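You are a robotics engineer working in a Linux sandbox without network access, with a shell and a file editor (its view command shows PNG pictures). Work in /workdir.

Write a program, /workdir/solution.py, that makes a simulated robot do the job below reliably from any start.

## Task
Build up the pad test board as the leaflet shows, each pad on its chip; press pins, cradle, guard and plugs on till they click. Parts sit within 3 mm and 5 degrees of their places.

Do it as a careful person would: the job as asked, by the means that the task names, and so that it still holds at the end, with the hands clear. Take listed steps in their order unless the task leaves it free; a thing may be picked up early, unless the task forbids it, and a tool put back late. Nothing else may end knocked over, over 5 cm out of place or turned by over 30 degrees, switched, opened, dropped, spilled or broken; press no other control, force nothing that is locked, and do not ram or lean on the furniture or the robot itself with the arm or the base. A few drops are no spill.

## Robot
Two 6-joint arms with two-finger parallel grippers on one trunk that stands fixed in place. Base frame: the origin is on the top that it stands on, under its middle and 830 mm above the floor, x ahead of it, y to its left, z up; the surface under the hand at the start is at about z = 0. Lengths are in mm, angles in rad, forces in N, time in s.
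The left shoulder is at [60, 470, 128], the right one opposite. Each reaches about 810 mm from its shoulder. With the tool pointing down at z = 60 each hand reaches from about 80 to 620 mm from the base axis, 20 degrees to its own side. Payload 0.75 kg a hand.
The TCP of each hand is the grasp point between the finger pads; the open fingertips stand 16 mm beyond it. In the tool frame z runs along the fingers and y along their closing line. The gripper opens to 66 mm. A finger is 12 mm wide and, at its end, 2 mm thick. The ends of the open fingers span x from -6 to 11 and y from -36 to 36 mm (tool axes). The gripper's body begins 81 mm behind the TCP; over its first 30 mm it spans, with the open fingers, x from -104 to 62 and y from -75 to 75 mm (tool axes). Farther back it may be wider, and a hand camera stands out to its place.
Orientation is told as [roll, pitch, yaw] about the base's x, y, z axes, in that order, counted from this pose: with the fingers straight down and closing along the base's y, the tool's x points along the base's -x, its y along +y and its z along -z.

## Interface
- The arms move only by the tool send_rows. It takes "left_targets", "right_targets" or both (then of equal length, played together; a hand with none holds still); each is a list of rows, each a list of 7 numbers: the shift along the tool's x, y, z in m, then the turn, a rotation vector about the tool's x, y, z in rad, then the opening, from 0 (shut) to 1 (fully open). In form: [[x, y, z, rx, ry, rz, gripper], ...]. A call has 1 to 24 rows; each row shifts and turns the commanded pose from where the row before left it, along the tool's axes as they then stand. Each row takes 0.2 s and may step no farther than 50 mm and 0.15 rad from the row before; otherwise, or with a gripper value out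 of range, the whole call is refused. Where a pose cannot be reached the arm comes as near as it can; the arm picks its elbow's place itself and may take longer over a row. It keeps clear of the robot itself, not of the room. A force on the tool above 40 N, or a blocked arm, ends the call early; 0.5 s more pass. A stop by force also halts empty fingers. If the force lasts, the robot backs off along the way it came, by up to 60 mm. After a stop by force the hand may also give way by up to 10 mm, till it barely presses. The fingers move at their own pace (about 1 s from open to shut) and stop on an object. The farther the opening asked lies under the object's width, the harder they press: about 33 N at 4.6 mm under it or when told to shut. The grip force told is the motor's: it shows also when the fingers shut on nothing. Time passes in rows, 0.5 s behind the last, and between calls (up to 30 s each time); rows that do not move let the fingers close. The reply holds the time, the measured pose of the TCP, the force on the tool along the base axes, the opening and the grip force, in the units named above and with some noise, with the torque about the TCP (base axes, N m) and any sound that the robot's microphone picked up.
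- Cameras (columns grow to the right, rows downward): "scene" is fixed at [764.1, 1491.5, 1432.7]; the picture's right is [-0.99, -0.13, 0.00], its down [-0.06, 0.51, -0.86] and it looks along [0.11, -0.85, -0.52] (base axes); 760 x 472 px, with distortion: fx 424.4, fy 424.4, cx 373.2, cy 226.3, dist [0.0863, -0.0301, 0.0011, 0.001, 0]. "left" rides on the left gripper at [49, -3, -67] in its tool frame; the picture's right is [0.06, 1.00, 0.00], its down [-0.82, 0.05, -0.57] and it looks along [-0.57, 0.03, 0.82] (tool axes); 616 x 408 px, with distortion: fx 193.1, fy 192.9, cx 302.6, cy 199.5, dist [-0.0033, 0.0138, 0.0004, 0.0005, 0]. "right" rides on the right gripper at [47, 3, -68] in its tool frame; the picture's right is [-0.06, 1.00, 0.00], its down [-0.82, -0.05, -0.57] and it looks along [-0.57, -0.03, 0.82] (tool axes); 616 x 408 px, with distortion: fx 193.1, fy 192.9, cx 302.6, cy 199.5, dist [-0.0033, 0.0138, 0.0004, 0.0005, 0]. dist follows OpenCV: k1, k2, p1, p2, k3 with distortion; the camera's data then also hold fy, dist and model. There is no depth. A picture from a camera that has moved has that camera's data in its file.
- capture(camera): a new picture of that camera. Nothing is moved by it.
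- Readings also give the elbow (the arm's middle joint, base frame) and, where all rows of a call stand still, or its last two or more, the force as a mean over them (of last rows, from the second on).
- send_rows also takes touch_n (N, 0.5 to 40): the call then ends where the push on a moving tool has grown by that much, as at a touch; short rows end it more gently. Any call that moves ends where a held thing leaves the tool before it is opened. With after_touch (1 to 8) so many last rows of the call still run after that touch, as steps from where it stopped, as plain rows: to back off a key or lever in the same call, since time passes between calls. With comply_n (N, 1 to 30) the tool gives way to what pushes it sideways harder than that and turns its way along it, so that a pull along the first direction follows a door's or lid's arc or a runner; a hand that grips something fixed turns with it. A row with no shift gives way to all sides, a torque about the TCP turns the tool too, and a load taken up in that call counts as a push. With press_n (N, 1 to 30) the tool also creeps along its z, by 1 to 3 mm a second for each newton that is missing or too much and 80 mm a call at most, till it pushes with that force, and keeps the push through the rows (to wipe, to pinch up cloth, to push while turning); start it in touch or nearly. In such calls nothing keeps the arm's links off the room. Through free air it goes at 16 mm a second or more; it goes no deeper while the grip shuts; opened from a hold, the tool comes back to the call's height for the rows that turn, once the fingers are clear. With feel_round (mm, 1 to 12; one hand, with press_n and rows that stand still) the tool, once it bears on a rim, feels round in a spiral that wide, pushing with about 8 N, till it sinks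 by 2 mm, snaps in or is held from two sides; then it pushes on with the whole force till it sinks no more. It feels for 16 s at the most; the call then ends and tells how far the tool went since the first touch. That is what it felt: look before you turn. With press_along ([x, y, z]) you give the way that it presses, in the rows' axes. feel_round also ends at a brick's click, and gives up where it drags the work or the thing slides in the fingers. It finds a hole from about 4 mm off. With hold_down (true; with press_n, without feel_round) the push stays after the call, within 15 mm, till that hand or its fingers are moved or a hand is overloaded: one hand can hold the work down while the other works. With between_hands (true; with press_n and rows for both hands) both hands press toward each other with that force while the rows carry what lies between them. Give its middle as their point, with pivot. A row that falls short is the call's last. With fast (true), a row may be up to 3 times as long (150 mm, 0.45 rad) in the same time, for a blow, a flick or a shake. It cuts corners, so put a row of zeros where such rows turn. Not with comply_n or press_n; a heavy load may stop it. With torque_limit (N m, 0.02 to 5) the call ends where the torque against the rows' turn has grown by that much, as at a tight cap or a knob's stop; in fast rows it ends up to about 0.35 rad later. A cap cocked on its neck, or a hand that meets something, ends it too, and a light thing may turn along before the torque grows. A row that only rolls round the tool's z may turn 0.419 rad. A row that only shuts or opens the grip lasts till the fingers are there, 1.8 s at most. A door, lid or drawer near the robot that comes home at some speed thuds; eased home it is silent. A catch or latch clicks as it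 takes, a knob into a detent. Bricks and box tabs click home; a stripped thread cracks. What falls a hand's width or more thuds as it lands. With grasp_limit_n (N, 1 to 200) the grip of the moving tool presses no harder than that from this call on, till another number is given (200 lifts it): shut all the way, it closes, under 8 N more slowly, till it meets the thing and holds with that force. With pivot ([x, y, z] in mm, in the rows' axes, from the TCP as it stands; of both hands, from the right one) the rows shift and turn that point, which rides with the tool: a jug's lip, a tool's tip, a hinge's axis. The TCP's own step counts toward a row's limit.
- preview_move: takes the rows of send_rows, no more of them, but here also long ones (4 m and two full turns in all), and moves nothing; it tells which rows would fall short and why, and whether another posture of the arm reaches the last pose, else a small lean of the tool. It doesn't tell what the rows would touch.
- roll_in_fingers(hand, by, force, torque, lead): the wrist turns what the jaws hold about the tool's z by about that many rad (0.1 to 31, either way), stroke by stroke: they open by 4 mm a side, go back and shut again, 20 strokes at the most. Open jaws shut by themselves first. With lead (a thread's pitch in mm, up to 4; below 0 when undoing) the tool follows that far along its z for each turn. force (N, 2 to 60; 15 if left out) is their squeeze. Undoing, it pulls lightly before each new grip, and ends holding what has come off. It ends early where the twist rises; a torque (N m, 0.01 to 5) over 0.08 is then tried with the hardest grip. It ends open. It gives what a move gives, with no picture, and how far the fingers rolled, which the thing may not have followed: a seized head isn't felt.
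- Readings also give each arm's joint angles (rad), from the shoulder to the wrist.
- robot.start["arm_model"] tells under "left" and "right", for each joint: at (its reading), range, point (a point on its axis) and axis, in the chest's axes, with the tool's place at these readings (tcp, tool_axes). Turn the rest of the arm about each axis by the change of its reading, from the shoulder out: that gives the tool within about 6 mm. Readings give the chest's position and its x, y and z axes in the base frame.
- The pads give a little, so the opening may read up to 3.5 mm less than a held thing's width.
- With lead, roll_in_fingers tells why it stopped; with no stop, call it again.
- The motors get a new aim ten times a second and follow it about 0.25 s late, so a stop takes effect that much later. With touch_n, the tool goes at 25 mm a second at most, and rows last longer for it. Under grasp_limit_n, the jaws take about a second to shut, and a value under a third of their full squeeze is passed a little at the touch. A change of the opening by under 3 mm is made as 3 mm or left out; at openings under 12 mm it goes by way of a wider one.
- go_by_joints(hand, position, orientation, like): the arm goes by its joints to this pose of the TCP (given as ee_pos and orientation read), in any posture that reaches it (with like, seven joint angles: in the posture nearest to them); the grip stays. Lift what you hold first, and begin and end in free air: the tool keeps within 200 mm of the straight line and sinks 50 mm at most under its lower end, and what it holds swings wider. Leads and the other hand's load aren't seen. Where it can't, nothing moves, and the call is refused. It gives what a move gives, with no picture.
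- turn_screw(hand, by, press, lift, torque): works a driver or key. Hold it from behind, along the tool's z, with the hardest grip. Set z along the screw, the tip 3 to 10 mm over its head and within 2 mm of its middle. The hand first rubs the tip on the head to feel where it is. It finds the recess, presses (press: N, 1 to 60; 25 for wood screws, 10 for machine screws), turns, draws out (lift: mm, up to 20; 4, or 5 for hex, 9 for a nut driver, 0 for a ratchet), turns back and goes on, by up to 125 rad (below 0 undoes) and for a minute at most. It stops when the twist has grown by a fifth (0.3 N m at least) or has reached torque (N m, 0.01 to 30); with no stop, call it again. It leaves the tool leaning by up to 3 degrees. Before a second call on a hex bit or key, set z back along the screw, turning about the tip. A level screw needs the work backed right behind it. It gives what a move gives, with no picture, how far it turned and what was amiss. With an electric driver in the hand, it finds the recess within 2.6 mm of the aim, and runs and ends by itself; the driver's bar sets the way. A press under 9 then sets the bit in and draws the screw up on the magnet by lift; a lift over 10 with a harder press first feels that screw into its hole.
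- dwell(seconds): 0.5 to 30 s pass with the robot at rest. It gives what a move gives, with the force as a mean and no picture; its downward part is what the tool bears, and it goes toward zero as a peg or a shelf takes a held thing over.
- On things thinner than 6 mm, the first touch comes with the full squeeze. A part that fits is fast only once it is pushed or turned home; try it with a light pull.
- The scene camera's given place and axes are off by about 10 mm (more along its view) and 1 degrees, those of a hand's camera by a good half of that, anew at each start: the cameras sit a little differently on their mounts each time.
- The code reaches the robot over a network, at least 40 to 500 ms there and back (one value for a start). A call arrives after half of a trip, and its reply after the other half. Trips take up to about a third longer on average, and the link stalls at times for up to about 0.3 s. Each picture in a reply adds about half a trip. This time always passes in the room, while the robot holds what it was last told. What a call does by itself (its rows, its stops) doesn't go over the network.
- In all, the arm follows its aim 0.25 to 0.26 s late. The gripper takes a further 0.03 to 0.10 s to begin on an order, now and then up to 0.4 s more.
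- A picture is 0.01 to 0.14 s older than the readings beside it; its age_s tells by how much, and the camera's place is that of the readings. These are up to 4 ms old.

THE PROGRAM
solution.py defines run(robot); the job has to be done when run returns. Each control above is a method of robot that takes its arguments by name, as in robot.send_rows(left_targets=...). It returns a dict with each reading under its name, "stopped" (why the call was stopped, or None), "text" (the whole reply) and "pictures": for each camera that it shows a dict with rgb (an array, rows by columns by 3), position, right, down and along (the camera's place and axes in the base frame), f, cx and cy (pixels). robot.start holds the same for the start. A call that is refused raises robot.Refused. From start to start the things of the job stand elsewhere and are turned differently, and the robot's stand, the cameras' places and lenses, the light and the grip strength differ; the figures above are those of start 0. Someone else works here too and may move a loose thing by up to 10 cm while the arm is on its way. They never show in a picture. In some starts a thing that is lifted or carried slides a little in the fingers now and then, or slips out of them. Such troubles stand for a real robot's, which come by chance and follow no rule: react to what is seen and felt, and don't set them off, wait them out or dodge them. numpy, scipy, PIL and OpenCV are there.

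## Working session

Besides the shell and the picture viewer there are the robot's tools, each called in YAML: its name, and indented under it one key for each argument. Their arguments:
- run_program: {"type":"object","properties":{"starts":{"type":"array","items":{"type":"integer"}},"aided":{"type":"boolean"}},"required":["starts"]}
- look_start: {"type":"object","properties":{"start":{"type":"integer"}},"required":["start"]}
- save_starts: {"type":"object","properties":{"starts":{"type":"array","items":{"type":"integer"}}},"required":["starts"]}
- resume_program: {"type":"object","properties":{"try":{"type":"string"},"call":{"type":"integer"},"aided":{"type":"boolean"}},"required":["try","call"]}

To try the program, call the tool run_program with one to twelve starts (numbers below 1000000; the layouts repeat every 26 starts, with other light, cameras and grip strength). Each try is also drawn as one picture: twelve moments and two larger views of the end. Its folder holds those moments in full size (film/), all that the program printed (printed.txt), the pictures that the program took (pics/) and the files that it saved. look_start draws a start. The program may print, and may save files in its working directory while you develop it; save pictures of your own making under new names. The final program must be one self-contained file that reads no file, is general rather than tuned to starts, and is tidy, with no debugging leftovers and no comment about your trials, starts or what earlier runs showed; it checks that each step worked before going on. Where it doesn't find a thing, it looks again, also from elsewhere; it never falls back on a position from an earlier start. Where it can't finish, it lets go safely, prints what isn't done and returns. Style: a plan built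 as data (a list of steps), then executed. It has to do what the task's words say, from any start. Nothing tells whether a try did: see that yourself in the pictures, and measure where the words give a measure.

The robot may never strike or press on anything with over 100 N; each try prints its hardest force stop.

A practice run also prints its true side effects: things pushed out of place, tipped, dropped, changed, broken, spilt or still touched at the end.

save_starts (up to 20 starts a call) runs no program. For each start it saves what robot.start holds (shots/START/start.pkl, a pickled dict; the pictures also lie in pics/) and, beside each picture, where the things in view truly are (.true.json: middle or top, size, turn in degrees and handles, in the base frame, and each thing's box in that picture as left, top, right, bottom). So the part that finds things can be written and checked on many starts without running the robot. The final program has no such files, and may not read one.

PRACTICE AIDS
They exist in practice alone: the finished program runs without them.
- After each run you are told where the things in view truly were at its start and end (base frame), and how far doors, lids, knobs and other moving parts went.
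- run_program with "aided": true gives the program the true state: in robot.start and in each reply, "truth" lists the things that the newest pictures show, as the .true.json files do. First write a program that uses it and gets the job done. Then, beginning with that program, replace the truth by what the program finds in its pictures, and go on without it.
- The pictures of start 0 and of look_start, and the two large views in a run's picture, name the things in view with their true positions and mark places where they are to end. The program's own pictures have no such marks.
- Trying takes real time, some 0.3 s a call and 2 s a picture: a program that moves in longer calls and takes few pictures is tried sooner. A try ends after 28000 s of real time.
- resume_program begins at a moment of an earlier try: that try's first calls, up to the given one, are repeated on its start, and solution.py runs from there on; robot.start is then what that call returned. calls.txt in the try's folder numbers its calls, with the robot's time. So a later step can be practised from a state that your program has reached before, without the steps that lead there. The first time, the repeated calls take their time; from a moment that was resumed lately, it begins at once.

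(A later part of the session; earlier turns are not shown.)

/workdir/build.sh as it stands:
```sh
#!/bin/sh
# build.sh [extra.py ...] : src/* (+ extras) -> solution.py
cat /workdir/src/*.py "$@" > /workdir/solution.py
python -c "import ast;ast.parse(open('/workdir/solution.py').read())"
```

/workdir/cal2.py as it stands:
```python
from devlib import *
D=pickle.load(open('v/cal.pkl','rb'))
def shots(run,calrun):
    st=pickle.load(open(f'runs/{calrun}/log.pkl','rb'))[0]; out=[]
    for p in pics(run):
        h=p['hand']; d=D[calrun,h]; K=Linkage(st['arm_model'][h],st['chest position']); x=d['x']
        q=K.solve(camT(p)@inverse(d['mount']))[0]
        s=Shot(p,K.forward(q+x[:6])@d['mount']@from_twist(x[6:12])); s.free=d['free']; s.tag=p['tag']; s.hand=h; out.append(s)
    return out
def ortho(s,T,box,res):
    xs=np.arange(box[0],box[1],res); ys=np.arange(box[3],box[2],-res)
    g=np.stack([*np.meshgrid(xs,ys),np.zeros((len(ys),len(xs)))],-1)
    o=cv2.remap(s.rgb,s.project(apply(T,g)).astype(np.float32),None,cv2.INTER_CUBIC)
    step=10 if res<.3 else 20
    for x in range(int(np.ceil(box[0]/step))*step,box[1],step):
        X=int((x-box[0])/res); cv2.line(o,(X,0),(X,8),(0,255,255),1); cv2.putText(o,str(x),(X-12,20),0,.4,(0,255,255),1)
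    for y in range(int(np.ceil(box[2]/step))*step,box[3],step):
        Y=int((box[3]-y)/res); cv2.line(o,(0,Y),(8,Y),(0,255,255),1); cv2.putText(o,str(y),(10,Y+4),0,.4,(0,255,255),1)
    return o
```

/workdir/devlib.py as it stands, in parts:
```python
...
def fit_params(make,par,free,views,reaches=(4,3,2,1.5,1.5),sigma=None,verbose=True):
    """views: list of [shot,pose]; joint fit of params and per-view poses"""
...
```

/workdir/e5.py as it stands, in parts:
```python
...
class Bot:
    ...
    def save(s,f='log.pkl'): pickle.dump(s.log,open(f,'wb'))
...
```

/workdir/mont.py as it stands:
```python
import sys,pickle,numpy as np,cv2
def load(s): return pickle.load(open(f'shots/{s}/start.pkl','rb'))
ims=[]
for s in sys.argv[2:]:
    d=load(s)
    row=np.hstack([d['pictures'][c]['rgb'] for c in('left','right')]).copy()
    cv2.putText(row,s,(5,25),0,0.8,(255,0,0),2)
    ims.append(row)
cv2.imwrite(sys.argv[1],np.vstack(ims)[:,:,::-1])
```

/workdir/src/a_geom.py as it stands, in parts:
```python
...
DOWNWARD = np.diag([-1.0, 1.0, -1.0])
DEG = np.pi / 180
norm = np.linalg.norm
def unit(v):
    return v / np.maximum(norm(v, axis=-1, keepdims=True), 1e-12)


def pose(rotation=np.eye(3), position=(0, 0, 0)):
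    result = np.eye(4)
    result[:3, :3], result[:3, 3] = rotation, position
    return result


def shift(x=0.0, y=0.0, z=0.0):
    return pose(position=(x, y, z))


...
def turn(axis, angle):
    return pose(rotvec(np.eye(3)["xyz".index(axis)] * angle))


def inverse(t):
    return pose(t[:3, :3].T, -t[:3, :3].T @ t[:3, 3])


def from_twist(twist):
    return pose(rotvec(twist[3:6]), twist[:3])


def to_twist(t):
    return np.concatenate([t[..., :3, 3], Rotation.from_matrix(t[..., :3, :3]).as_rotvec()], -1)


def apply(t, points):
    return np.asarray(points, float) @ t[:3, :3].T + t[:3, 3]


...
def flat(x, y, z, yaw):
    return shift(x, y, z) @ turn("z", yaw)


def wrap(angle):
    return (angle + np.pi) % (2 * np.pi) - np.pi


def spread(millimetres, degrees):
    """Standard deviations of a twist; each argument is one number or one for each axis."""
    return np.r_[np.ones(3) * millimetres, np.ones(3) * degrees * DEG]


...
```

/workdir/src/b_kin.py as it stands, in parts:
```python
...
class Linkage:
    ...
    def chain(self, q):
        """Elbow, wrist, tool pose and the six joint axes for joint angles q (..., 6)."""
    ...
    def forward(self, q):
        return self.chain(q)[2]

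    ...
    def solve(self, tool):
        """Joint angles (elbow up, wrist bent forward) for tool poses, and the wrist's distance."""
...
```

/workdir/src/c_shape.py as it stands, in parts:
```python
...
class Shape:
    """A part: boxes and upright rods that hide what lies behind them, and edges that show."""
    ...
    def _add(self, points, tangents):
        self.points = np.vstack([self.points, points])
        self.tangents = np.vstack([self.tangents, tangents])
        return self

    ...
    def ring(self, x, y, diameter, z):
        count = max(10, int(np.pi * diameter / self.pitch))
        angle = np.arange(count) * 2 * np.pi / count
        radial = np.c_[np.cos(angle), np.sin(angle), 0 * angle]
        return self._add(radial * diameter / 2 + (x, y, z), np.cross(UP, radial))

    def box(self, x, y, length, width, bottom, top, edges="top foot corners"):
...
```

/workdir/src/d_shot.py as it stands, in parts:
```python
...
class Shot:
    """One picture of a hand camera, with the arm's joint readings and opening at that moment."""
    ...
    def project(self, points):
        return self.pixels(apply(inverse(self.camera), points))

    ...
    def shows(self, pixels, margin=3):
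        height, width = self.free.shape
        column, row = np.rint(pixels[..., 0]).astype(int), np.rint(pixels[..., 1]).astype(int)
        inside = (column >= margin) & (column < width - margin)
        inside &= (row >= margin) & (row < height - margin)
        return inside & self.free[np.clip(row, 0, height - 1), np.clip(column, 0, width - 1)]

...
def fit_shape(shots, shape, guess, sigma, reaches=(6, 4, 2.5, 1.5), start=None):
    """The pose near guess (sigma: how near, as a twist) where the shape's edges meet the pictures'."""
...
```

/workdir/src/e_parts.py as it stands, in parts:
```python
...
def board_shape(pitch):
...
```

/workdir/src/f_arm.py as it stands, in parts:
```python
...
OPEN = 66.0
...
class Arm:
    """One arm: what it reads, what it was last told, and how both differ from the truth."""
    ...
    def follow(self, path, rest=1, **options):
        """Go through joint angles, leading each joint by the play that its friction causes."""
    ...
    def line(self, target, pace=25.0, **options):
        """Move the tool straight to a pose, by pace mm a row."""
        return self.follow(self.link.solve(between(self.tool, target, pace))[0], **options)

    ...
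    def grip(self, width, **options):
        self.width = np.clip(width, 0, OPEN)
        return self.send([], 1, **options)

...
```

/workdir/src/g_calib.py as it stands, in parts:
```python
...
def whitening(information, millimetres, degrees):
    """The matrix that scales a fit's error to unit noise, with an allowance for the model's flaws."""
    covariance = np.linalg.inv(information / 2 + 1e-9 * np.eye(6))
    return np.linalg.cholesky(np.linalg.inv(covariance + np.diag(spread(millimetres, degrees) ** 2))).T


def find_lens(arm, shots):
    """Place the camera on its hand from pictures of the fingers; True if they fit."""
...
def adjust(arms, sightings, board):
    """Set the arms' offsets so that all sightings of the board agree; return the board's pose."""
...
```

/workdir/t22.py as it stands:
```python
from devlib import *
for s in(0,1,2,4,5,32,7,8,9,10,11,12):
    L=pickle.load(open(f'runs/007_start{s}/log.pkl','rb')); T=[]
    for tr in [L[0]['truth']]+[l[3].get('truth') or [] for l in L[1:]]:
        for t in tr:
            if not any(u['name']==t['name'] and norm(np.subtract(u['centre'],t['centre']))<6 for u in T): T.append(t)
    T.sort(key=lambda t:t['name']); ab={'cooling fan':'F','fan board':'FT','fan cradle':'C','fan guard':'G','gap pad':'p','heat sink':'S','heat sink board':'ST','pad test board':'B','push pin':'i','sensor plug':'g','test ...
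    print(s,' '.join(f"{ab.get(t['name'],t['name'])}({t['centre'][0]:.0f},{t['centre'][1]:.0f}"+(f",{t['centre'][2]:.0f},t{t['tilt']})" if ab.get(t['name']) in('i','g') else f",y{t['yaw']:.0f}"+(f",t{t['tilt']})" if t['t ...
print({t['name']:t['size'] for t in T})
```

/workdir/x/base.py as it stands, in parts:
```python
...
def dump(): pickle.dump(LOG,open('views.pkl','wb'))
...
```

```bash
cd /workdir; mkdir -p old; mv t[0-9]*.py e[0-9].py cal2.py mont.py old/ 2>/dev/null; cp old/t22.py .; cp -r src old/src0; cat > src/h_bench.py <<'E'


# ---------------------------------------------------------------- keeping clear

REACH = 598.0
LOWEST = np.array([-2.0, -1.6, 0.3, -2.2, 0.25, -2.9])
HIGHEST = np.array([2.0, 1.17, 2.75, 2.2, 2.1, 2.9])
FINGERTIP = np.array([3.5, 0, 16.4])


def lattice(*spans):
    """Points on a grid; each span is (from, to, count)."""
    return np.stack(np.meshgrid(*(np.linspace(*span) for span in spans)), -1).reshape(-1, len(spans))


def hand_points(opening):
    """Points on the skin of the gripper, in the tool's frame, and the room that each needs."""
    parts = [lattice((-30, 32, 4), (-75, 75, 9), (-110, -81, 2)),
             lattice((32, 62, 3), (-13, 13, 3), (-95, -66, 3)),
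             lattice((-108, -40, 4), (-25, 25, 3), (-150, -100, 3))]
    levels = (-80, -52, -27, -10, 16.4)
    for z in (16.4, 13, 9, 4, -3, -10, -18, -27, -39, -52, -66):
        back, front, thickness = (np.interp(z, levels, values) for values in (
            (-28, -28, -17, -11, -1.4), (32, 32, 21, 13.6, 8.4), (24, 24, 24, 13.7, 2)))
        layer = lattice((back, front, 3 if z > 0 else 5), (opening / 2, opening / 2 + thickness, 2), (z, z, 1))
        parts += [layer, layer * (1, -1, 1)]
    points = np.vstack(parts)
    return points, 0.05 * norm((points - FINGERTIP) * (1, 0, 1), axis=1)


def arm_balls(link, q):
    """Centres and radii of balls that enclose the arm, up to the gripper's motor."""
    elbow, wrist, tool, _ = link.chain(q)
    shoulder, tcp = link.stand[:3, 3], tool[..., :3, 3]
    centres = [shoulder + (elbow - shoulder) * share for share in (0.6, 0.8)]
    centres += [elbow + (wrist - elbow) * share for share in np.linspace(0, 1, 7)]
    centres += [wrist + (tcp - wrist) * share for share in (0.18, 0.36)]
    return np.stack(centres, -2), np.array([60, 60, 65, 65, 60, 55, 50, 50, 50, 48, 45])


def within_reach(q, distance):
    return (distance < REACH) & (q > LOWEST).all(-1) & (q < HIGHEST).all(-1)


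def at_height(link, q, height):
    """The same postures with the tool at another height, drawn in where the reach ends."""
    tool = link.forward(q)
    tool[..., 2, 3] = height
    wrist = tool[..., :3, 3] - tool[..., :3, :3] @ (link.hand + link.tip) - link.stand[:3, 3]
    allowed = np.sqrt(np.maximum(REACH ** 2 - wrist[..., 2] ** 2, 1e4))
    tool[..., :2, 3] -= wrist[..., :2] * np.maximum(1 - allowed / norm(wrist[..., :2], axis=-1), 0)[..., None]
    return np.clip(q + wrap(link.solve(tool)[0] - q), np.minimum(q, LOWEST), np.maximum(q, HIGHEST))


class Thing:
    def __init__(self, kind, where):
        self.kind, self.pose = kind, where

    @property
    def centre(self):
        return apply(self.pose, self.kind.middle)


def gaps(solids, where, points, margins):
    """For each set of points (n, k, 3): its least distance from the boxes, up to 60 mm."""
    low, high = solids[:, 0].min(0), solids[:, 1].max(0)
    squares = np.square(points - apply(where, (low + high) / 2)).sum(-1)
    rows, columns = np.nonzero(squares < np.square(norm(high - low) / 2 + margins + 60))
    local = apply(inverse(where), points[rows, columns])[:, None]
    outside = np.maximum(solids[:, 0] - local, local - solids[:, 1])
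    distance = norm(np.maximum(outside, 0), axis=2) + np.minimum(outside.max(2), 0)
    least = np.full(len(points), 60.0)
    np.minimum.at(least, rows, distance.min(1) - margins[columns])
    return least


class Bench:
    """All that is known to stand on the bench, and ways for an arm to pass it."""

    def __init__(self, arms):
        self.arms, self.things = arms, []

    def room(self, arm, q, opening, but=(), load=None):
        """For each posture (rows) the gap to the top, the other arm and each thing (columns)."""
        q = np.atleast_2d(q)
        skin, margins = hand_points(opening)
        if load is not None:
            skin, margins = np.vstack([skin, load]), np.r_[margins, np.zeros(len(load))]
        tool = arm.link.forward(q)
        balls, radii = arm_balls(arm.link, q)
        points = np.concatenate([skin @ np.swapaxes(tool[:, :3, :3], 1, 2) + tool[:, None, :3, 3], balls], 1)
        margins = np.r_[margins, radii]
        other, = (each for each in self.arms if each is not arm)
        balls, radii = arm_balls(other.link, other.q)
        balls = np.vstack([balls, other.link.stand[:3, 3], apply(other.tool, (0, 0, -60))])
        radii = np.r_[radii, 110, 100][:, None]
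        obstacles = [(np.stack([balls - radii, balls + radii], 1), np.eye(4))]
        obstacles += [(thing.kind.solids, thing.pose) for thing in self.things if thing not in but]
        return np.transpose([(points[..., 2] - margins).min(1)]
                            + [gaps(*obstacle, points, margins) for obstacle in obstacles])

    def route(self, arm, goal, but=(), load=None):
        """Joint angles to goal that keep a gap above all that lies on the way; None if there are none."""
        link, opening = arm.link, max(arm.opening, arm.width)
        tucked = [np.r_[end[0], -0.3, 1.9, 0, 1.5, end[5]] for end in (arm.q, goal)]
        best = None
        for corners in ([arm.q, goal], [arm.q, *tucked, goal]):
            legs = []
            for start, end in zip(corners, corners[1:]):
                length = np.abs((end - start) * (550, 550, 450, 250, 250, 170)).max()
                legs.append(np.linspace(start, end, int(length / 20) + 2))
            flat_way = np.vstack(legs)
            ends = link.forward(flat_way[[0, -1]])[:, 2, 3]
            gap = np.clip(4 * len(flat_way), 8, 45 if load is None else 20)
            height, tight = np.full(len(flat_way), ends.min()), np.arange(len(flat_way))
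            while len(tight) and height.max() < 430:
                lack = gap - self.room(arm, at_height(link, flat_way[tight], height[tight]), opening, but, load).min(1)
                tight = tight[lack > 0]
                height[tight] += lack[lack > 0] + 4
            if len(tight):
                continue
            height[[0, -1]] = np.maximum(height[[0, -1]], ends)
            index = np.arange(len(height))
            height = (height - 20 * np.maximum(np.abs(index[:, None] - index) - 1, 0)).max(1)
            rise = np.linspace(ends[0], height[0], int((height[0] - ends[0]) / 20) + 2)[1:-1]
            fall = np.linspace(height[-1], ends[1], int((height[-1] - ends[1]) / 15) + 2)[1:-1]
            way = at_height(link, flat_way[np.r_[0 * rise, index, 0 * fall - 1].astype(int)], np.r_[rise, height, fall])
            least = self.room(arm, way, opening, but, load).min(1)
            if least[len(rise):len(way) - len(fall)].min() > gap / 2 and least.min() > min(least[[0, -1]].min(), 3) - 2:
                if best is None or height.max() < best[0] - 80:
                    best = height.max(), np.vstack([way, goal])
                if height.max() < ends.max() + 120:
                    break
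        return best and best[1]
E
cat > t24.py <<'E'
from devlib import *
class R: pass
r=R(); r.start=pickle.load(open('shots/0/start.pkl','rb'))
arms=[Arm(r,h) for h in('left','right')]
def survey_pose(a,az,rad,z,tilt,yaw):
    az=az*DEG*a.link.side
    return shift(*a.link.stand[:2,3])@turn('z',az)@shift(rad,0,z)@turn('y',-tilt*DEG)@turn('z',yaw*DEG*a.link.side)@pose(DOWNWARD)
S=[(-5,300,320,5,20),(40,270,330,0,-30),(90,250,330,0,-20),(72,440,310,5,30),(58,500,310,20,-10),(40,440,310,5,-40),(35,570,310,35,0),(18,480,310,15,40),(10,570,310,35,-10),(-5,450,310,10,-30)]
G=lattice((0,820,42),(-520,520,53),(8,8,1)); N=np.zeros(len(G))
for a in arms:
    for v in S:
        T=survey_pose(a,*v); q,d=a.link.solve(T)
        if a.name=='left': print(v,q.round(2),d.round(),within_reach(q,d),T[:3,3].round())
        s=Shot(r.start['pictures'][a.name],a,q); d=G-s.camera[:3,3]
        N+=s.shows(s.project(G),8)&(norm(d[:,:2],axis=1)<-d[:,2]*.9)
for row in N.reshape(53,42)[::2]: print(''.join(str(int(v)) for v in row))
E
python t24.py
```

```text
(-5, 300, 320, 5, 20) [-0.09 -0.21  1.5   0.    1.77 -0.35] 482.0 True [359. 496. 320.]
(40, 270, 330, 0, -30) [ 0.7  -0.24  1.49 -0.    1.9   0.52] 484.0 True [267. 296. 330.]
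(90, 250, 330, 0, -20) [ 1.57 -0.31  1.55 -0.    1.9   0.35] 473.0 True [ 60. 220. 330.]
(72, 440, 310, 5, 30) [ 1.26  0.29  0.9   0.    1.86 -0.52] 569.0 True [196.  52. 310.]
(58, 500, 310, 20, -10) [1.01 0.32 0.9  0.   1.57 0.17] 568.0 True [325.  46. 310.]
(40, 440, 310, 5, -40) [ 0.7   0.29  0.9  -0.    1.86  0.7 ] 569.0 True [397. 187. 310.]
(35, 570, 310, 35, 0) [ 0.61  0.39  0.87 -0.    1.27 -0.  ] 572.0 True [527. 143. 310.]
(18, 480, 310, 15, 40) [ 0.31  0.31  0.89  0.    1.68 -0.7 ] 569.0 True [517. 322. 310.]
(10, 570, 310, 35, -10) [ 0.17  0.39  0.87 -0.    1.27  0.17] 572.0 True [621. 371. 310.]
(-5, 450, 310, 10, -30) [-0.09  0.26  0.96 -0.    1.75  0.52] 562.0 True [508. 509. 310.]
000000000011112222222332222222222112332210
000000000111112233333323332222222223332111
000000000111112244333222333322232223333311
000000000122233344433333334433332223333211
000001112222233344433333344343322223333211
011111112222333344443344333333333223332211
111111112222333344444444333332233322332211
111111112222333345554444334442222332332110
111122223444555666664443444432222322331100
232222244444434454444454444433223322320000
223333345555545556656665554233233321110000
333444344455555457877777666335332111100000
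444444456665666567766666656564333111100000
444444466666666688886666664643222220000000
444444466665666667776666656564332111000000
333444344455555457877777676435322111100000
222333345555545566656676553333233311110000
232222244444445444444455444333223322220000
111122223444555676664443444432222322331100
111111112222333345554444334432222322332110
111111112222333344444444333332233322332211
011111112222333344443344333333333223332211
000001112222233344433333344443322223333211
000000000122233444433333334433332223333211
000000000111112244333322333322232223333311
000000000111112233333333322222222223333111
000000000011112222222333222222222112332210
```

```bash
cd /workdir; cat >> src/h_bench.py <<'E'

    def views(self, arm, point, distance, rng, lean=45, but=()):
        """Free postures that show the point from about that distance, and how steeply each looks."""
        angles = rng.uniform((-180, -lean, -lean / 2), (180, lean / 2, lean / 2), (300, 3))
        tools = np.tile(np.eye(4), (len(angles), 1, 1))
        tools[:, :3, :3] = Rotation.from_euler("ZYX", angles, degrees=True).as_matrix() @ DOWNWARD
        sights = distance * tools[:, :3, :3] @ unit(np.array([-0.12, 0, 1]))
        tools[:, :3, 3] = point - sights - tools[:, :3, :3] @ arm.lens[:3, 3]
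        q, reach = arm.link.solve(tools)
        good = np.flatnonzero(within_reach(q, reach + 10))
        if len(good):
            good = good[self.room(arm, q[good], OPEN).min(1) > 20]
        lines = point - sights[:, None] * np.linspace(0.2, 1, 25)[:, None]
        for thing in self.things:
            if len(good) and thing not in but:
                good = good[gaps(thing.kind.solids, thing.pose, lines[good], np.zeros(25)) > 10]
        return q[good], -sights[good, 2] / distance
E
cat > x/s1.py <<'E'


import pickle
np.set_printoptions(linewidth=200,suppress=True,precision=2)
SURVEY=[(-5,300,320,5,20),(40,270,330,0,-30),(90,250,330,0,-20),(72,440,310,5,30),(58,500,310,20,-10),(40,440,310,5,-40),(35,570,310,35,0),(18,480,310,15,40),(10,570,310,35,-10),(-5,450,310,10,-30)]
def survey_pose(a,az,rad,z,tilt,yaw):
    return shift(*a.link.stand[:2,3])@turn('z',az*DEG*a.link.side)@shift(rad,0,z)@turn('y',-tilt*DEG)@turn('z',yaw*DEG*a.link.side)@pose(DOWNWARD)
K=namedtuple('K','solids middle')
def boxkind(l,w,h): return K(np.array([[(-l/2,-w/2,0),(l/2,w/2,h)]]),(0,0,0))
BOARD=board_shape(3); BOARD6=board_shape(7)
def run(robot):
    arms=[Arm(robot,h) for h in('left','right')]; bench=Bench(arms); rng=np.random.default_rng(0); LOG=[]; T=list(robot.start['truth']); S=[]
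    cap=robot.capture
    class R:
        def __getattr__(s,k): return getattr(robot,k)
        def capture(s,**k):
            r=cap(**k); s.last=r
            for t in r.get('truth') or []:
                if not any(u['name']==t['name'] and norm(np.subtract(u['centre'],t['centre']))<6 for u in T): T.append(t)
            return r
    r=R()
    for a in arms: a.robot=r
    def look(a,tag):
        s=a.look(); p=dict(r.last['pictures'][a.name]); p['rgb']=cv2.imencode('.png',p['rgb'])[1]; LOG.append(dict(tag=tag,hand=a.name,q=s.q,opening=s.opening,picture=p,truth=r.last.get('truth'))); return s
    def go(a,q,rest=1):
        w=bench.route(a,q)
        if w is None: print('NOROUTE',a.q,q); return False
        ok=a.follow(w,rest)
        if not ok: print('CUT',a.name,a.tool[:3,3],a.reply['text'].split('\n')[0][:150],a.reply['stopped'])
        return ok
    park=lambda a:go(a,a.link.solve(survey_pose(a,*SURVEY[0]))[0])
    bench.things.append(Thing(boxkind(90,90,1200),np.eye(4))); bench.things.append(Thing(boxkind(240,240,40),np.eye(4)))
    try:
        for a in arms: a.follow(np.linspace(a.q,at_height(a.link,a.q,max(320,a.tool[2,3])),6)[1:],0)
        def sweep(a,v):
            q=a.link.solve(survey_pose(a,*v))[0]; n=int(np.abs(q-a.q).max()/.1)+2
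            if not a.follow(at_height(a.link,np.linspace(a.q,q,n+1)[1:],v[2]),1): print('CUT',v,a.reply['text'][:200])
        for a in arms: sweep(a,SURVEY[0])
        for a in arms:
            a.grip(20); F=[look(a,'fingers')]; a.grip(66)
            for k,v in enumerate(SURVEY):
                if k: sweep(a,v)
                s=look(a,'survey')
                if k==0: F.append(s)
            if not find_lens(a,F): print('LENS')
            sweep(a,SURVEY[0])
        for t in T:
            if t['name'] in('test board leaflet','table sign'): bench.things.append(Thing(boxkind(t['size'][0]+30,t['size'][1]+30,t['size'][2]+10),flat(*t['centre'][:2],0,t['yaw']*DEG)))
        t=[t for t in T if t['name']=='pad test board'][0]; B=flat(*t['centre'][:2],0,t['yaw']*DEG)
        for a in arms:
            for k in range(8):
                q,steep=bench.views(a,B[:3,3],rng.uniform(230,340),rng,50)
                if not len(q): q,steep=bench.views(a,B[:3,3],400,rng,60)
                if not len(q): print('noview'); continue
                go(a,q[0]); s=look(a,'board'); best=fit_shape([s],BOARD6,B,spread(20,5),(10,8,6,4,3,2,1.5))
                for j in range(150):
                    if best.score>.6: break
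                    g=s.camera@from_twist(rng.normal(size=6)*spread(5,2.5))@inverse(s.camera)@B
                    f=fit_shape([s],BOARD6,g,spread(20,5),(10,8,6,4,3,2,1.5))
                    if f.score>best.score and f.count>100: best=f
                f=fit_shape([s],BOARD,best.pose,spread(20,5),(3,2,1.5,1.5))
                if f.score>.55: S.append((s,inverse(s.camera)@f.pose,whitening(f.information,.5,.25))); adjust(arms,S,B)
            park(a)
        B=adjust(arms,S,B); print(len(S),B[:2,3]-t['centre'][:2])
        done=[]
        for a in arms:
            for t in sorted(T,key=lambda t:t['centre'][0]):
                c=np.array(t['centre'],float)
                if t['name'] in('test board leaflet','table sign','pad test board') or (c[1]>0)!=(a.name=='left') or norm(c[:2])>1000: continue
                d=260 if 'board' in t['name'] else 190 if t['size'][0]>60 else 150
                q,steep=bench.views(a,c,d,rng,45)
                if not len(q): q,steep=bench.views(a,c,d+70,rng,60)
                if not len(q): print('noview',t['name'],c); continue
                k=np.argmin(np.abs(q-a.q).max(1)*.1-steep); 
                if not go(a,q[k]): continue
                look(a,t['name']); LOG[-1]['at']=c
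                for side in(40,-40):
                    q2,d2=a.link.solve(a.tool@shift(0,side,0))
                    if within_reach(q2,d2) and bench.room(a,q2,OPEN).min()>12: a.follow([q2]); look(a,t['name']+' 2'); LOG[-1]['at']=c; break
            park(a)
    finally:
        pickle.dump(dict(start=robot.start,log=LOG,truth=T,B=B,cal=[(a.link.__dict__,a.lens,a.lens_fit) for a in arms]),open('data.pkl','wb'))
E
./build.sh x/s1.py
```

```text
(no output)
```

run_program:
  starts: [13,14]
  aided: true

```text
start 13: the program crashed; ended at 235 s after 168 calls; force stops 0; side effects: none; picture: runs/017_start13/film.png
truly, at the start (base frame, mm): pad test board middle [399.0, -13.0, 22.0], turned 121.0 degrees; gap pad middle [237.0, -194.0, 19.0], turned 45.0 degrees; gap pad middle [283.0, -148.0, 18.0], turned 45.0 degrees; gap pad middle [191.0, -240.0, 20.0], turned 45.0 degrees; heat sink middle [182.0, -140.0, 23.0], turned 45.0 degrees; cooling fan middle [580.0, 347.0, 18.0], turned -118.0 degrees; cooling fan middle [536.0, 206.0, 18.0], turned -49.0 degrees; push pin middle [284.0, -75.0, 12.0], turned 63.0 degrees; push pin middle [328.0, -139.0, 14.0], turned 15.0 degrees; push pin middle [294.0, -206.0, 12.0], turned -11.0 degrees; fan cradle middle [559.0, 90.0, 20.0], turned 99.0 degrees; fan guard middle [638.0, 240.0, 16.0], turned -132.0 degrees; sensor plug middle [615.0, 138.0, 14.0], turned -138.0 degrees; sensor plug middle [397.0, 194.0, 14.0], turned 106.0 degrees; sensor plug middle [474.0, 183.0, 14.0], turned -21.0 degrees; test board leaflet middle [160.0, 238.0, 133.0], turned 45.0 degrees
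truly, at the end (base frame, mm): pad test board middle [399.0, -13.0, 22.0], turned 121.0 degrees; gap pad middle [283.0, -148.0, 18.0], turned 45.0 degrees; gap pad middle [191.0, -240.0, 20.0], turned 45.0 degrees; heat sink middle [182.0, -140.0, 23.0], turned 45.0 degrees; cooling fan middle [580.0, 347.0, 18.0], turned -118.0 degrees; cooling fan middle [536.0, 206.0, 18.0], turned -49.0 degrees; push pin middle [284.0, -75.0, 12.0], turned 63.0 degrees; push pin middle [181.0, 8.0, 6.0], turned 120.0 degrees; push pin middle [328.0, -139.0, 14.0], turned 15.0 degrees; fan cradle middle [559.0, 90.0, 20.0], turned 99.0 degrees; fan guard middle [638.0, 240.0, 16.0], turned -132.0 degrees; sensor plug middle [615.0, 138.0, 14.0], turned -138.0 degrees; sensor plug middle [397.0, 194.0, 14.0], turned 106.0 degrees; sensor plug middle [474.0, 183.0, 14.0], turned -21.0 degrees; heat sink board middle [191.0, -148.0, 13.0], turned 45.0 degrees; seventh island drawer middle [451.0, -211.0, -171.0], slid to 0.0 (shut 0.0, open 360.0)
truly, parts that move: seventh island drawer slides from 0 (shut) to 360 (open) mm: 0 at the start, 0 to 0 on the way, 0 at the end
NOROUTE [-0.09 -0.22  1.48 -0.    1.78 -0.35] [ 1.11  0.01  1.41 -0.16  1.29  2.29]
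NOROUTE [-0.09 -0.23  1.48 -0.    1.79 -0.35] [ 1.03 -0.01  1.42 -0.09  1.26 -1.56]
NOROUTE [-0.09 -0.23  1.48 -0.    1.79 -0.35] [ 0.82 -0.01  1.43  0.15  1.28  0.04]
NOROUTE [-0.09 -0.23  1.48 -0.    1.79 -0.35] [ 1.06 -0.02  1.45 -0.13  1.25 -1.08]
NOROUTE [-0.09 -0.23  1.48 -0.    1.79 -0.35] [0.77 0.05 1.34 0.24 1.34 0.51]
NOROUTE [-0.09 -0.23  1.48 -0.    1.79 -0.35] [ 1.11  0.07  1.31 -0.14  1.33 -1.73]
NOROUTE [-0.09 -0.23  1.48 -0.    1.79 -0.35] [ 1.07  0.    1.44 -0.1   1.23 -1.51]
NOROUTE [-0.09 -0.23  1.48 -0.    1.79 -0.35] [ 0.79  0.02  1.4   0.22  1.27 -1.53]
13 [-5.52  4.58]
noview push pin [181.   8.   6.]
noview sensor plug [397. 194.  14.]
noview sensor plug [474. 183.  14.]
noview cooling fan [536. 206.  18.]
NOROUTE [-0.1  -0.2   1.48  0.05  1.77 -0.32] [0.02 0.11 1.54 0.64 1.32 1.32]
noview fan cradle [559.  90.  20.]
NOROUTE [-0.1  -0.2   1.48  0.05  1.77 -0.32] [0.04 0.14 1.72 0.37 0.91 1.33]
noview sensor plug [615. 138.  14.]
noview fan guard [638. 240.  16.]
Traceback (most recent call last):
  File "solution.py", line 837, in run
    d=260 if 'board' in t['name'] else 190 if t['size'][0]>60 else 150
                                              ~^^^^^^^^
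KeyError: 'size'

start 14: the program ran to its end; ended at 259 s after 179 calls; force stops 0; side effects: none; picture: runs/017_start14/film.png
truly, at the start (base frame, mm): pad test board middle [248.0, 62.0, 22.0], turned -153.0 degrees; gap pad middle [221.0, 269.0, 18.0], turned -100.0 degrees; heat sink middle [294.0, 292.0, 23.0], turned -94.0 degrees; cooling fan middle [314.0, -130.0, 18.0], turned -159.0 degrees; cooling fan middle [226.0, -225.0, 18.0], turned 49.0 degrees; push pin middle [317.0, 409.0, 14.0], turned 171.0 degrees; push pin middle [393.0, 408.0, 14.0], turned -29.0 degrees; push pin middle [435.0, 263.0, 6.0], turned -177.0 degrees; fan cradle middle [222.0, -135.0, 20.0], turned -89.0 degrees; fan guard middle [219.0, -324.0, 16.0], turned -13.0 degrees; sensor plug middle [323.0, -73.0, 14.0], turned 87.0 degrees; sensor plug middle [353.0, -289.0, 14.0], turned -127.0 degrees; sensor plug middle [315.0, -373.0, 7.0], turned -110.0 degrees; fan board middle [278.0, -199.0, 13.0], turned -89.0 degrees; heat sink board middle [297.0, 321.0, 13.0], turned -100.0 degrees; test board leaflet middle [587.0, 67.0, 133.0], turned -95.0 degrees
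truly, at the end (base frame, mm): pad test board middle [248.0, 62.0, 22.0], turned -153.0 degrees; gap pad middle [233.0, 333.0, 19.0], turned -100.0 degrees; gap pad middle [221.0, 269.0, 18.0], turned -100.0 degrees; gap pad middle [244.0, 397.0, 20.0], turned -100.0 degrees; heat sink middle [294.0, 292.0, 23.0], turned -94.0 degrees; cooling fan middle [314.0, -130.0, 18.0], turned -159.0 degrees; cooling fan middle [226.0, -225.0, 18.0], turned 49.0 degrees; push pin middle [202.0, 346.0, 14.0], turned 10.0 degrees; push pin middle [317.0, 409.0, 14.0], turned 171.0 degrees; push pin middle [393.0, 408.0, 14.0], turned -29.0 degrees; push pin middle [435.0, 263.0, 6.0], turned -177.0 degrees; fan cradle middle [222.0, -135.0, 20.0], turned -89.0 degrees; fan guard middle [219.0, -324.0, 16.0], turned -13.0 degrees; sensor plug middle [323.0, -73.0, 14.0], turned 87.0 degrees; sensor plug middle [353.0, -289.0, 14.0], turned -127.0 degrees; sensor plug middle [315.0, -373.0, 7.0], turned -110.0 degrees
NOROUTE [ 1.34 -0.01  1.93 -0.33  0.61 -0.03] [ 0.96  0.    1.88  0.51  0.79 -1.43]
NOROUTE [ 1.35 -0.01  1.93 -0.33  0.61 -0.03] [ 1.33  0.24  1.37 -0.18  1.22 -2.61]
NOROUTE [ 1.35 -0.01  1.93 -0.33  0.61 -0.03] [ 0.8   0.18  1.51  0.52  1.24 -0.88]
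NOROUTE [ 1.35 -0.01  1.93 -0.33  0.61 -0.03] [ 1.    0.15  1.63  0.33  0.98 -0.23]
NOROUTE [ 1.34 -0.01  1.93 -0.33  0.61 -0.03] [-0.09 -0.2   1.5  -0.06  1.77 -0.31]
16 [-5.98  2.67]
NOROUTE [ 1.34 -0.01  1.93 -0.33  0.61 -0.03] [ 0.73 -0.3   2.18 -0.05  1.32 -0.08]
NOROUTE [ 1.34 -0.01  1.93 -0.33  0.61 -0.03] [ 1.08  0.15  1.66 -0.03  1.35  0.04]
NOROUTE [ 1.34 -0.01  1.93 -0.33  0.61 -0.03] [ 0.9   0.03  1.97 -0.    1.22  0.22]
NOROUTE [ 1.34 -0.01  1.93 -0.33  0.61 -0.03] [ 0.76 -0.01  1.66  0.03  1.51  0.71]
NOROUTE [ 1.34 -0.01  1.93 -0.33  0.61 -0.03] [ 0.96  0.34  1.53 -0.06  1.26 -0.55]
NOROUTE [ 1.34 -0.01  1.93 -0.33  0.61 -0.03] [ 0.62 -0.05  2.13 -0.26  1.14 -0.72]
NOROUTE [ 1.34 -0.01  1.93 -0.33  0.61 -0.03] [ 1.07  0.46  1.35 -0.16  1.26 -0.58]
NOROUTE [ 1.34 -0.01  1.93 -0.33  0.61 -0.03] [ 0.72  0.22  1.76 -0.22  1.29 -0.47]
NOROUTE [ 1.34 -0.01  1.93 -0.33  0.61 -0.03] [-0.09 -0.2   1.5  -0.06  1.77 -0.31]
```

```bash
cd /workdir; cat >> devlib.py <<'E'
np.set_printoptions(linewidth=200,suppress=True,precision=2)
class _R: pass
def load(run,calibrated=True):
    d=pickle.load(open(glob.glob(f'/workdir/runs/{run}/data.pkl')[-1],'rb')); r=_R(); r.start=d['start']
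    arms={h:Arm(r,h) for h in('left','right')}
    for a,(l,lens,lf) in zip(arms.values(),d['cal']):
        a.lens_fit=lf; a.lens=lf[0]
        if calibrated: a.link.__dict__.update(l); a.lens=lens
    shots=[]
    for l in d['log']:
        a=arms[l['hand']]; a.opening=l['opening']; p=dict(l['picture']); p['rgb']=cv2.imdecode(p['rgb'],1)
        s=Shot(p,a,l['q']); s.tag=l['tag']; s.at=l.get('at'); s.truth=l['truth']; shots.append(s)
    d['truth']=[t for t in d['truth'] if 'size' in t]; d['arms']=list(arms.values()); d['shots']=shots; d['robot']=r
    return d
def true(d,name): return [t for t in d['truth'] if t['name']==name]
E
cat > t.py <<'E'
from devlib import *
ims=[]
for run,idx in(('017_start14',(6,7,9,16,17,18)),('017_start13',(1,2,3,6,14,15))):
    d=load(run); S=d['shots']; t=true(d,'test board leaflet')[0]; print(t)
    for i in idx:
        s=S[i]; sh=Shape(8).box(0,0,*t['size'][:2],0,t['size'][2]); w=flat(*t['centre'][:2],0,t['yaw']*DEG)
        o=s.rgb.copy()
        for u,v in s.project(apply(w,sh.points)): cv2.circle(o,(int(u),int(v)),1,(255,0,255),-1)
        cv2.putText(o,str(i),(5,400),0,1,(255,255,0),2); ims.append(o[:300])
save('v/a.png',ims,3)
E
python t.py
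```

```text
{'name': 'test board leaflet', 'centre': [587.0, 67.0, 133.0], 'size': [420.0, 193.0, 265.0], 'yaw': -95.0, 'tilt': 0, 'foot_top_z': [0.0, 265.0]}
{'name': 'test board leaflet', 'centre': [160.0, 238.0, 133.0], 'size': [420.0, 193.0, 265.0], 'yaw': 45.0, 'tilt': 0, 'foot_top_z': [0.0, 265.0]}
```

View /workdir/v/a.png

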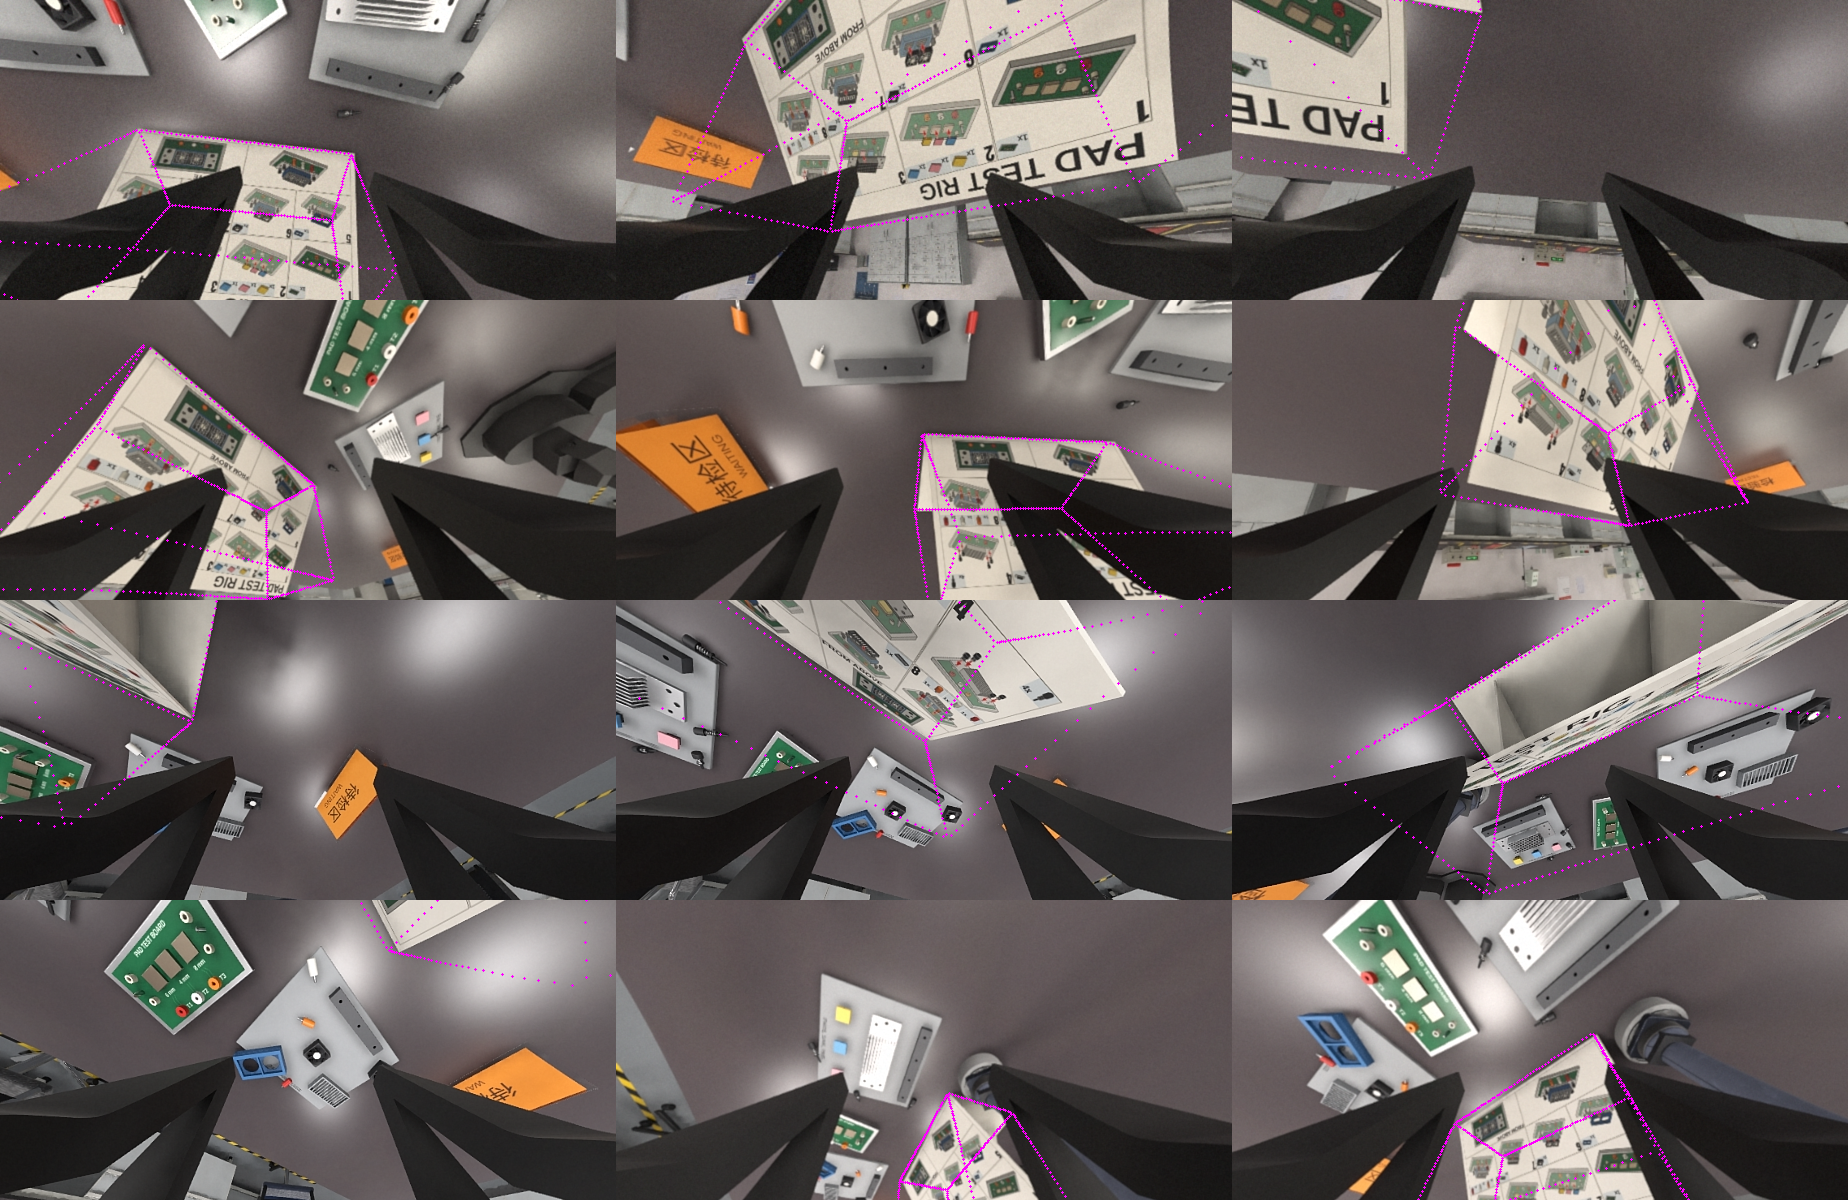

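```bash
cd /workdir; cat >> devlib.py <<'E'
def ortho(s,W,z,half,res=1,grid=20):
    g=np.arange(-half,half,res); X=np.stack([*np.meshgrid(g,-g),np.full((len(g),)*2,z)],-1); px=s.project(apply(W,X))
    o=cv2.remap(s.rgb,px.astype(np.float32),None,cv2.INTER_CUBIC); o[~s.shows(px,0)]//=3
    if grid:
        for v in np.arange(-(half//grid)*grid,half,grid):
            p=int((v+half)/res); cv2.line(o,(p,0),(p,6),(255,255,0)); cv2.line(o,(0,p),(6,p),(255,255,0))
            if v%(2*grid)==0: cv2.putText(o,str(int(v)),(p-10,18),0,.35,(255,255,0)); cv2.putText(o,str(int(-v)),(8,p+4),0,.35,(255,255,0))
    return o
E
cat > t.py <<'E'
from devlib import *
ims=[]
d=load('017_start14'); S=d['shots']; tb=true(d,'pad test board')[0]; off=d['B']@inverse(flat(*tb['centre'][:2],0,tb['yaw']*DEG))
for name in('heat sink board','fan board'):
    t=true(d,name)[0]; print(t); W=off@flat(*t['centre'][:2],0,t['yaw']*DEG); P=apply(W,lattice((-110,110,5),(-110,110,5),(8,8,1)))
    s=max(S,key=lambda s:s.shows(s.project(P)).sum()-norm(s.camera[:2,3]-W[:2,3])/50)
    ims+=[ortho(s,W,8,150,.6),ortho(s,W,26,150,.6)]
s=max(S,key=lambda s:s.shows(s.project(lattice((-60,60,5),(-60,60,5),(8,8,1)))).sum()-norm(s.camera[:2,3])/50); ims+=[ortho(s,np.eye(4),0,150,.6)]; print(s.camera[:3,3])
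s=S[16]; ims+=[ortho(s,shift(60,470),0,150,.6)]
save('v/a.png',ims,3)
print([t for t in d['truth'] if 'sign' in t['name']])
E
python t.py
```

```text
{'name': 'heat sink board', 'centre': [297.0, 321.0, 13.0], 'size': [230.0, 220.0, 26.0], 'yaw': -100.0, 'tilt': 0, 'foot_top_z': [0.0, 26.0]}
{'name': 'fan board', 'centre': [278.0, -199.0, 13.0], 'size': [260.0, 220.0, 26.0], 'yaw': -89.0, 'tilt': 0, 'foot_top_z': [0.0, 26.0]}
[281.83 165.93 286.6 ]
[{'name': 'table sign', 'centre': [520.0, -500.0, 55.0], 'size': [200.0, 90.0, 110.0], 'yaw': -176.0, 'tilt': 0, 'foot_top_z': [0.0, 110.0]}]
```

View /workdir/v/a.png

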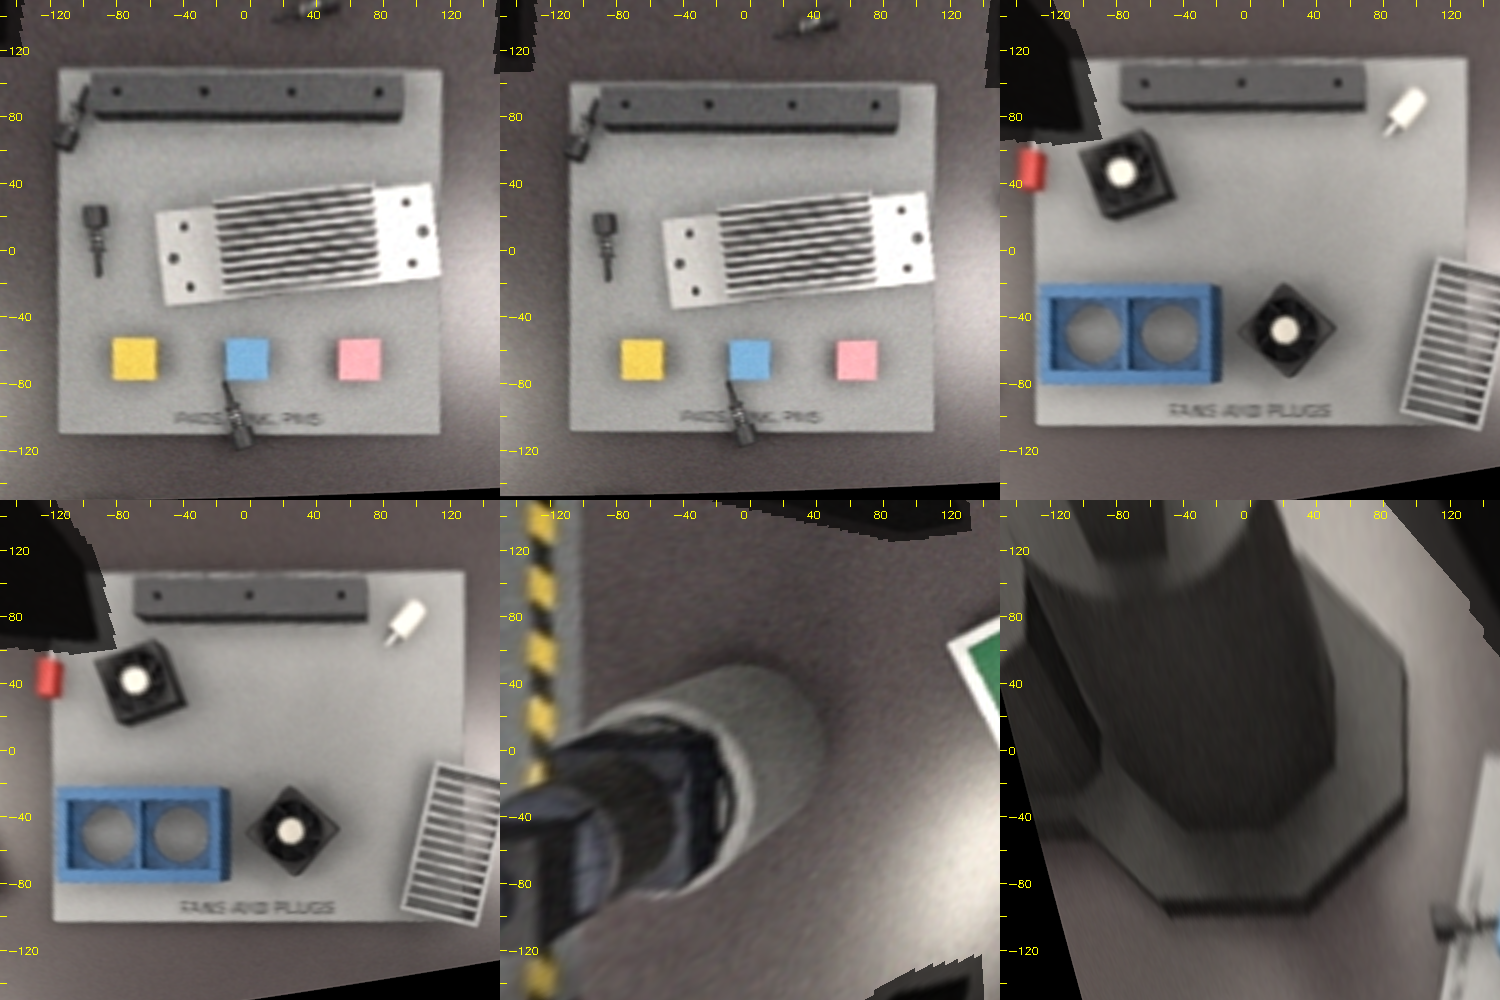

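```bash
cd /workdir; cat > t.py <<'E'
from devlib import *
def leaf(p):
    s=Shape(6); w=p['w']/2; c=[(-w,p['y0'],p['z0']),(w,p['y0'],p['z0']),(w,p['y1'],p['z1']),(-w,p['y1'],p['z1'])]
    s.pitch=1e9
    for k in range(4):
        a,b=np.array(c[k-1],float),np.array(c[k],float); s._add(a+(b-a)*np.linspace(.02,.98,50)[:,None],np.tile(unit(b-a),(50,1)))
    return s
def tray(p):
    s=Shape(4).box(0,0,p['L'],p['W'],0,p['h'],'top').box(0,p['ry'],p['rl'],p['rw'],p['h'],p['rz'],'top')
    for k in p['holes']: s.ring(k*p['hx'],p['ry'],4.5,p['rz'])
    return s
for run in('017_start14','017_start13'):
    d=load(run); S=d['shots']; tb=true(d,'pad test board')[0]; off=d['B']@inverse(flat(*tb['centre'][:2],0,tb['yaw']*DEG))
    t=true(d,'test board leaflet')[0]; W=off@flat(*t['centre'][:2],0,t['yaw']*DEG)
    p=dict(w=420,y0=-96,z0=2,y1=40,z1=264)
    best=max((fit_shape([s for s in S if s.tag=='survey'],leaf({**p,'y1':y}),W,spread((3,3,.1),(.01,.01,1)),(8,6,4,3)).score,y) for y in range(0,100,5)); print(best); p['y1']=best[1]
    for name,p in(('heat sink board',dict(L=230,W=220,h=8,ry=90,rl=180,rw=20,rz=26,hx=50,holes=(-1.5,-.5,.5,1.5))),('fan board',dict(L=260,W=220,h=8,ry=90,rl=140,rw=20,rz=26,hx=55,holes=(-1,0,1)))):
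        for t in true(d,name):
            W=off@flat(*t['centre'][:2],0,t['yaw']*DEG); V=[]
            for s in S:
                f=fit_shape([s],tray(p),W,spread(4,1),(6,4,3,2))
                if f.score>.45 and f.count>150 and norm(s.camera[:3,3]-W[:3,3])<400: V.append([s,f.pose])
            print(name,len(V),np.array([to_twist(inverse(W)@v[1])/spread(1,1) for v in V]).mean(0),np.array([to_twist(inverse(W)@v[1])/spread(1,1) for v in V]).std(0))
            fit_params(tray,p,['W','ry','rl','rw','rz','hx'],V)
E
python t.py
```

```text
(0.5249934183135003, 60)
heat sink board 17 [-0.54 -1.1  -0.56  0.53  0.34 -0.17] [0.91 0.63 1.32 0.69 0.32 0.11]
W=219.79(0.10) ry=88.14(0.09) rl=180.22(0.16) rw=22.15(0.04) rz=26.74(0.12) hx=50.14(0.04) score 0.8473684032025294
fan board 1 [-2.01  3.14 -1.    0.85 -0.24  0.03] [0. 0. 0. 0. 0. 0.]
W=220.71(0.82) ry=88.58(0.47) rl=140.73(0.51) rw=22.63(0.16) rz=26.29(0.85) hx=55.64(0.28) score 0.9149188771937393
(0.5503298607983056, 55)
heat sink board 10 [ 0.    0.1   0.15  0.91  0.06 -0.28] [0.58 0.94 0.52 0.83 0.3  0.09]
W=220.34(0.14) ry=88.18(0.11) rl=180.64(0.31) rw=21.99(0.05) rz=26.79(0.20) hx=50.21(0.08) score 0.882070195624348
fan board 1 [ 9.83 -3.45 -7.26  0.02  0.61 -1.01] [0. 0. 0. 0. 0. 0.]
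W=219.90(0.57) ry=89.16(0.39) rl=140.79(0.49) rw=24.64(0.15) rz=26.45(0.80) hx=55.33(0.32) score 0.8551505475884179
```

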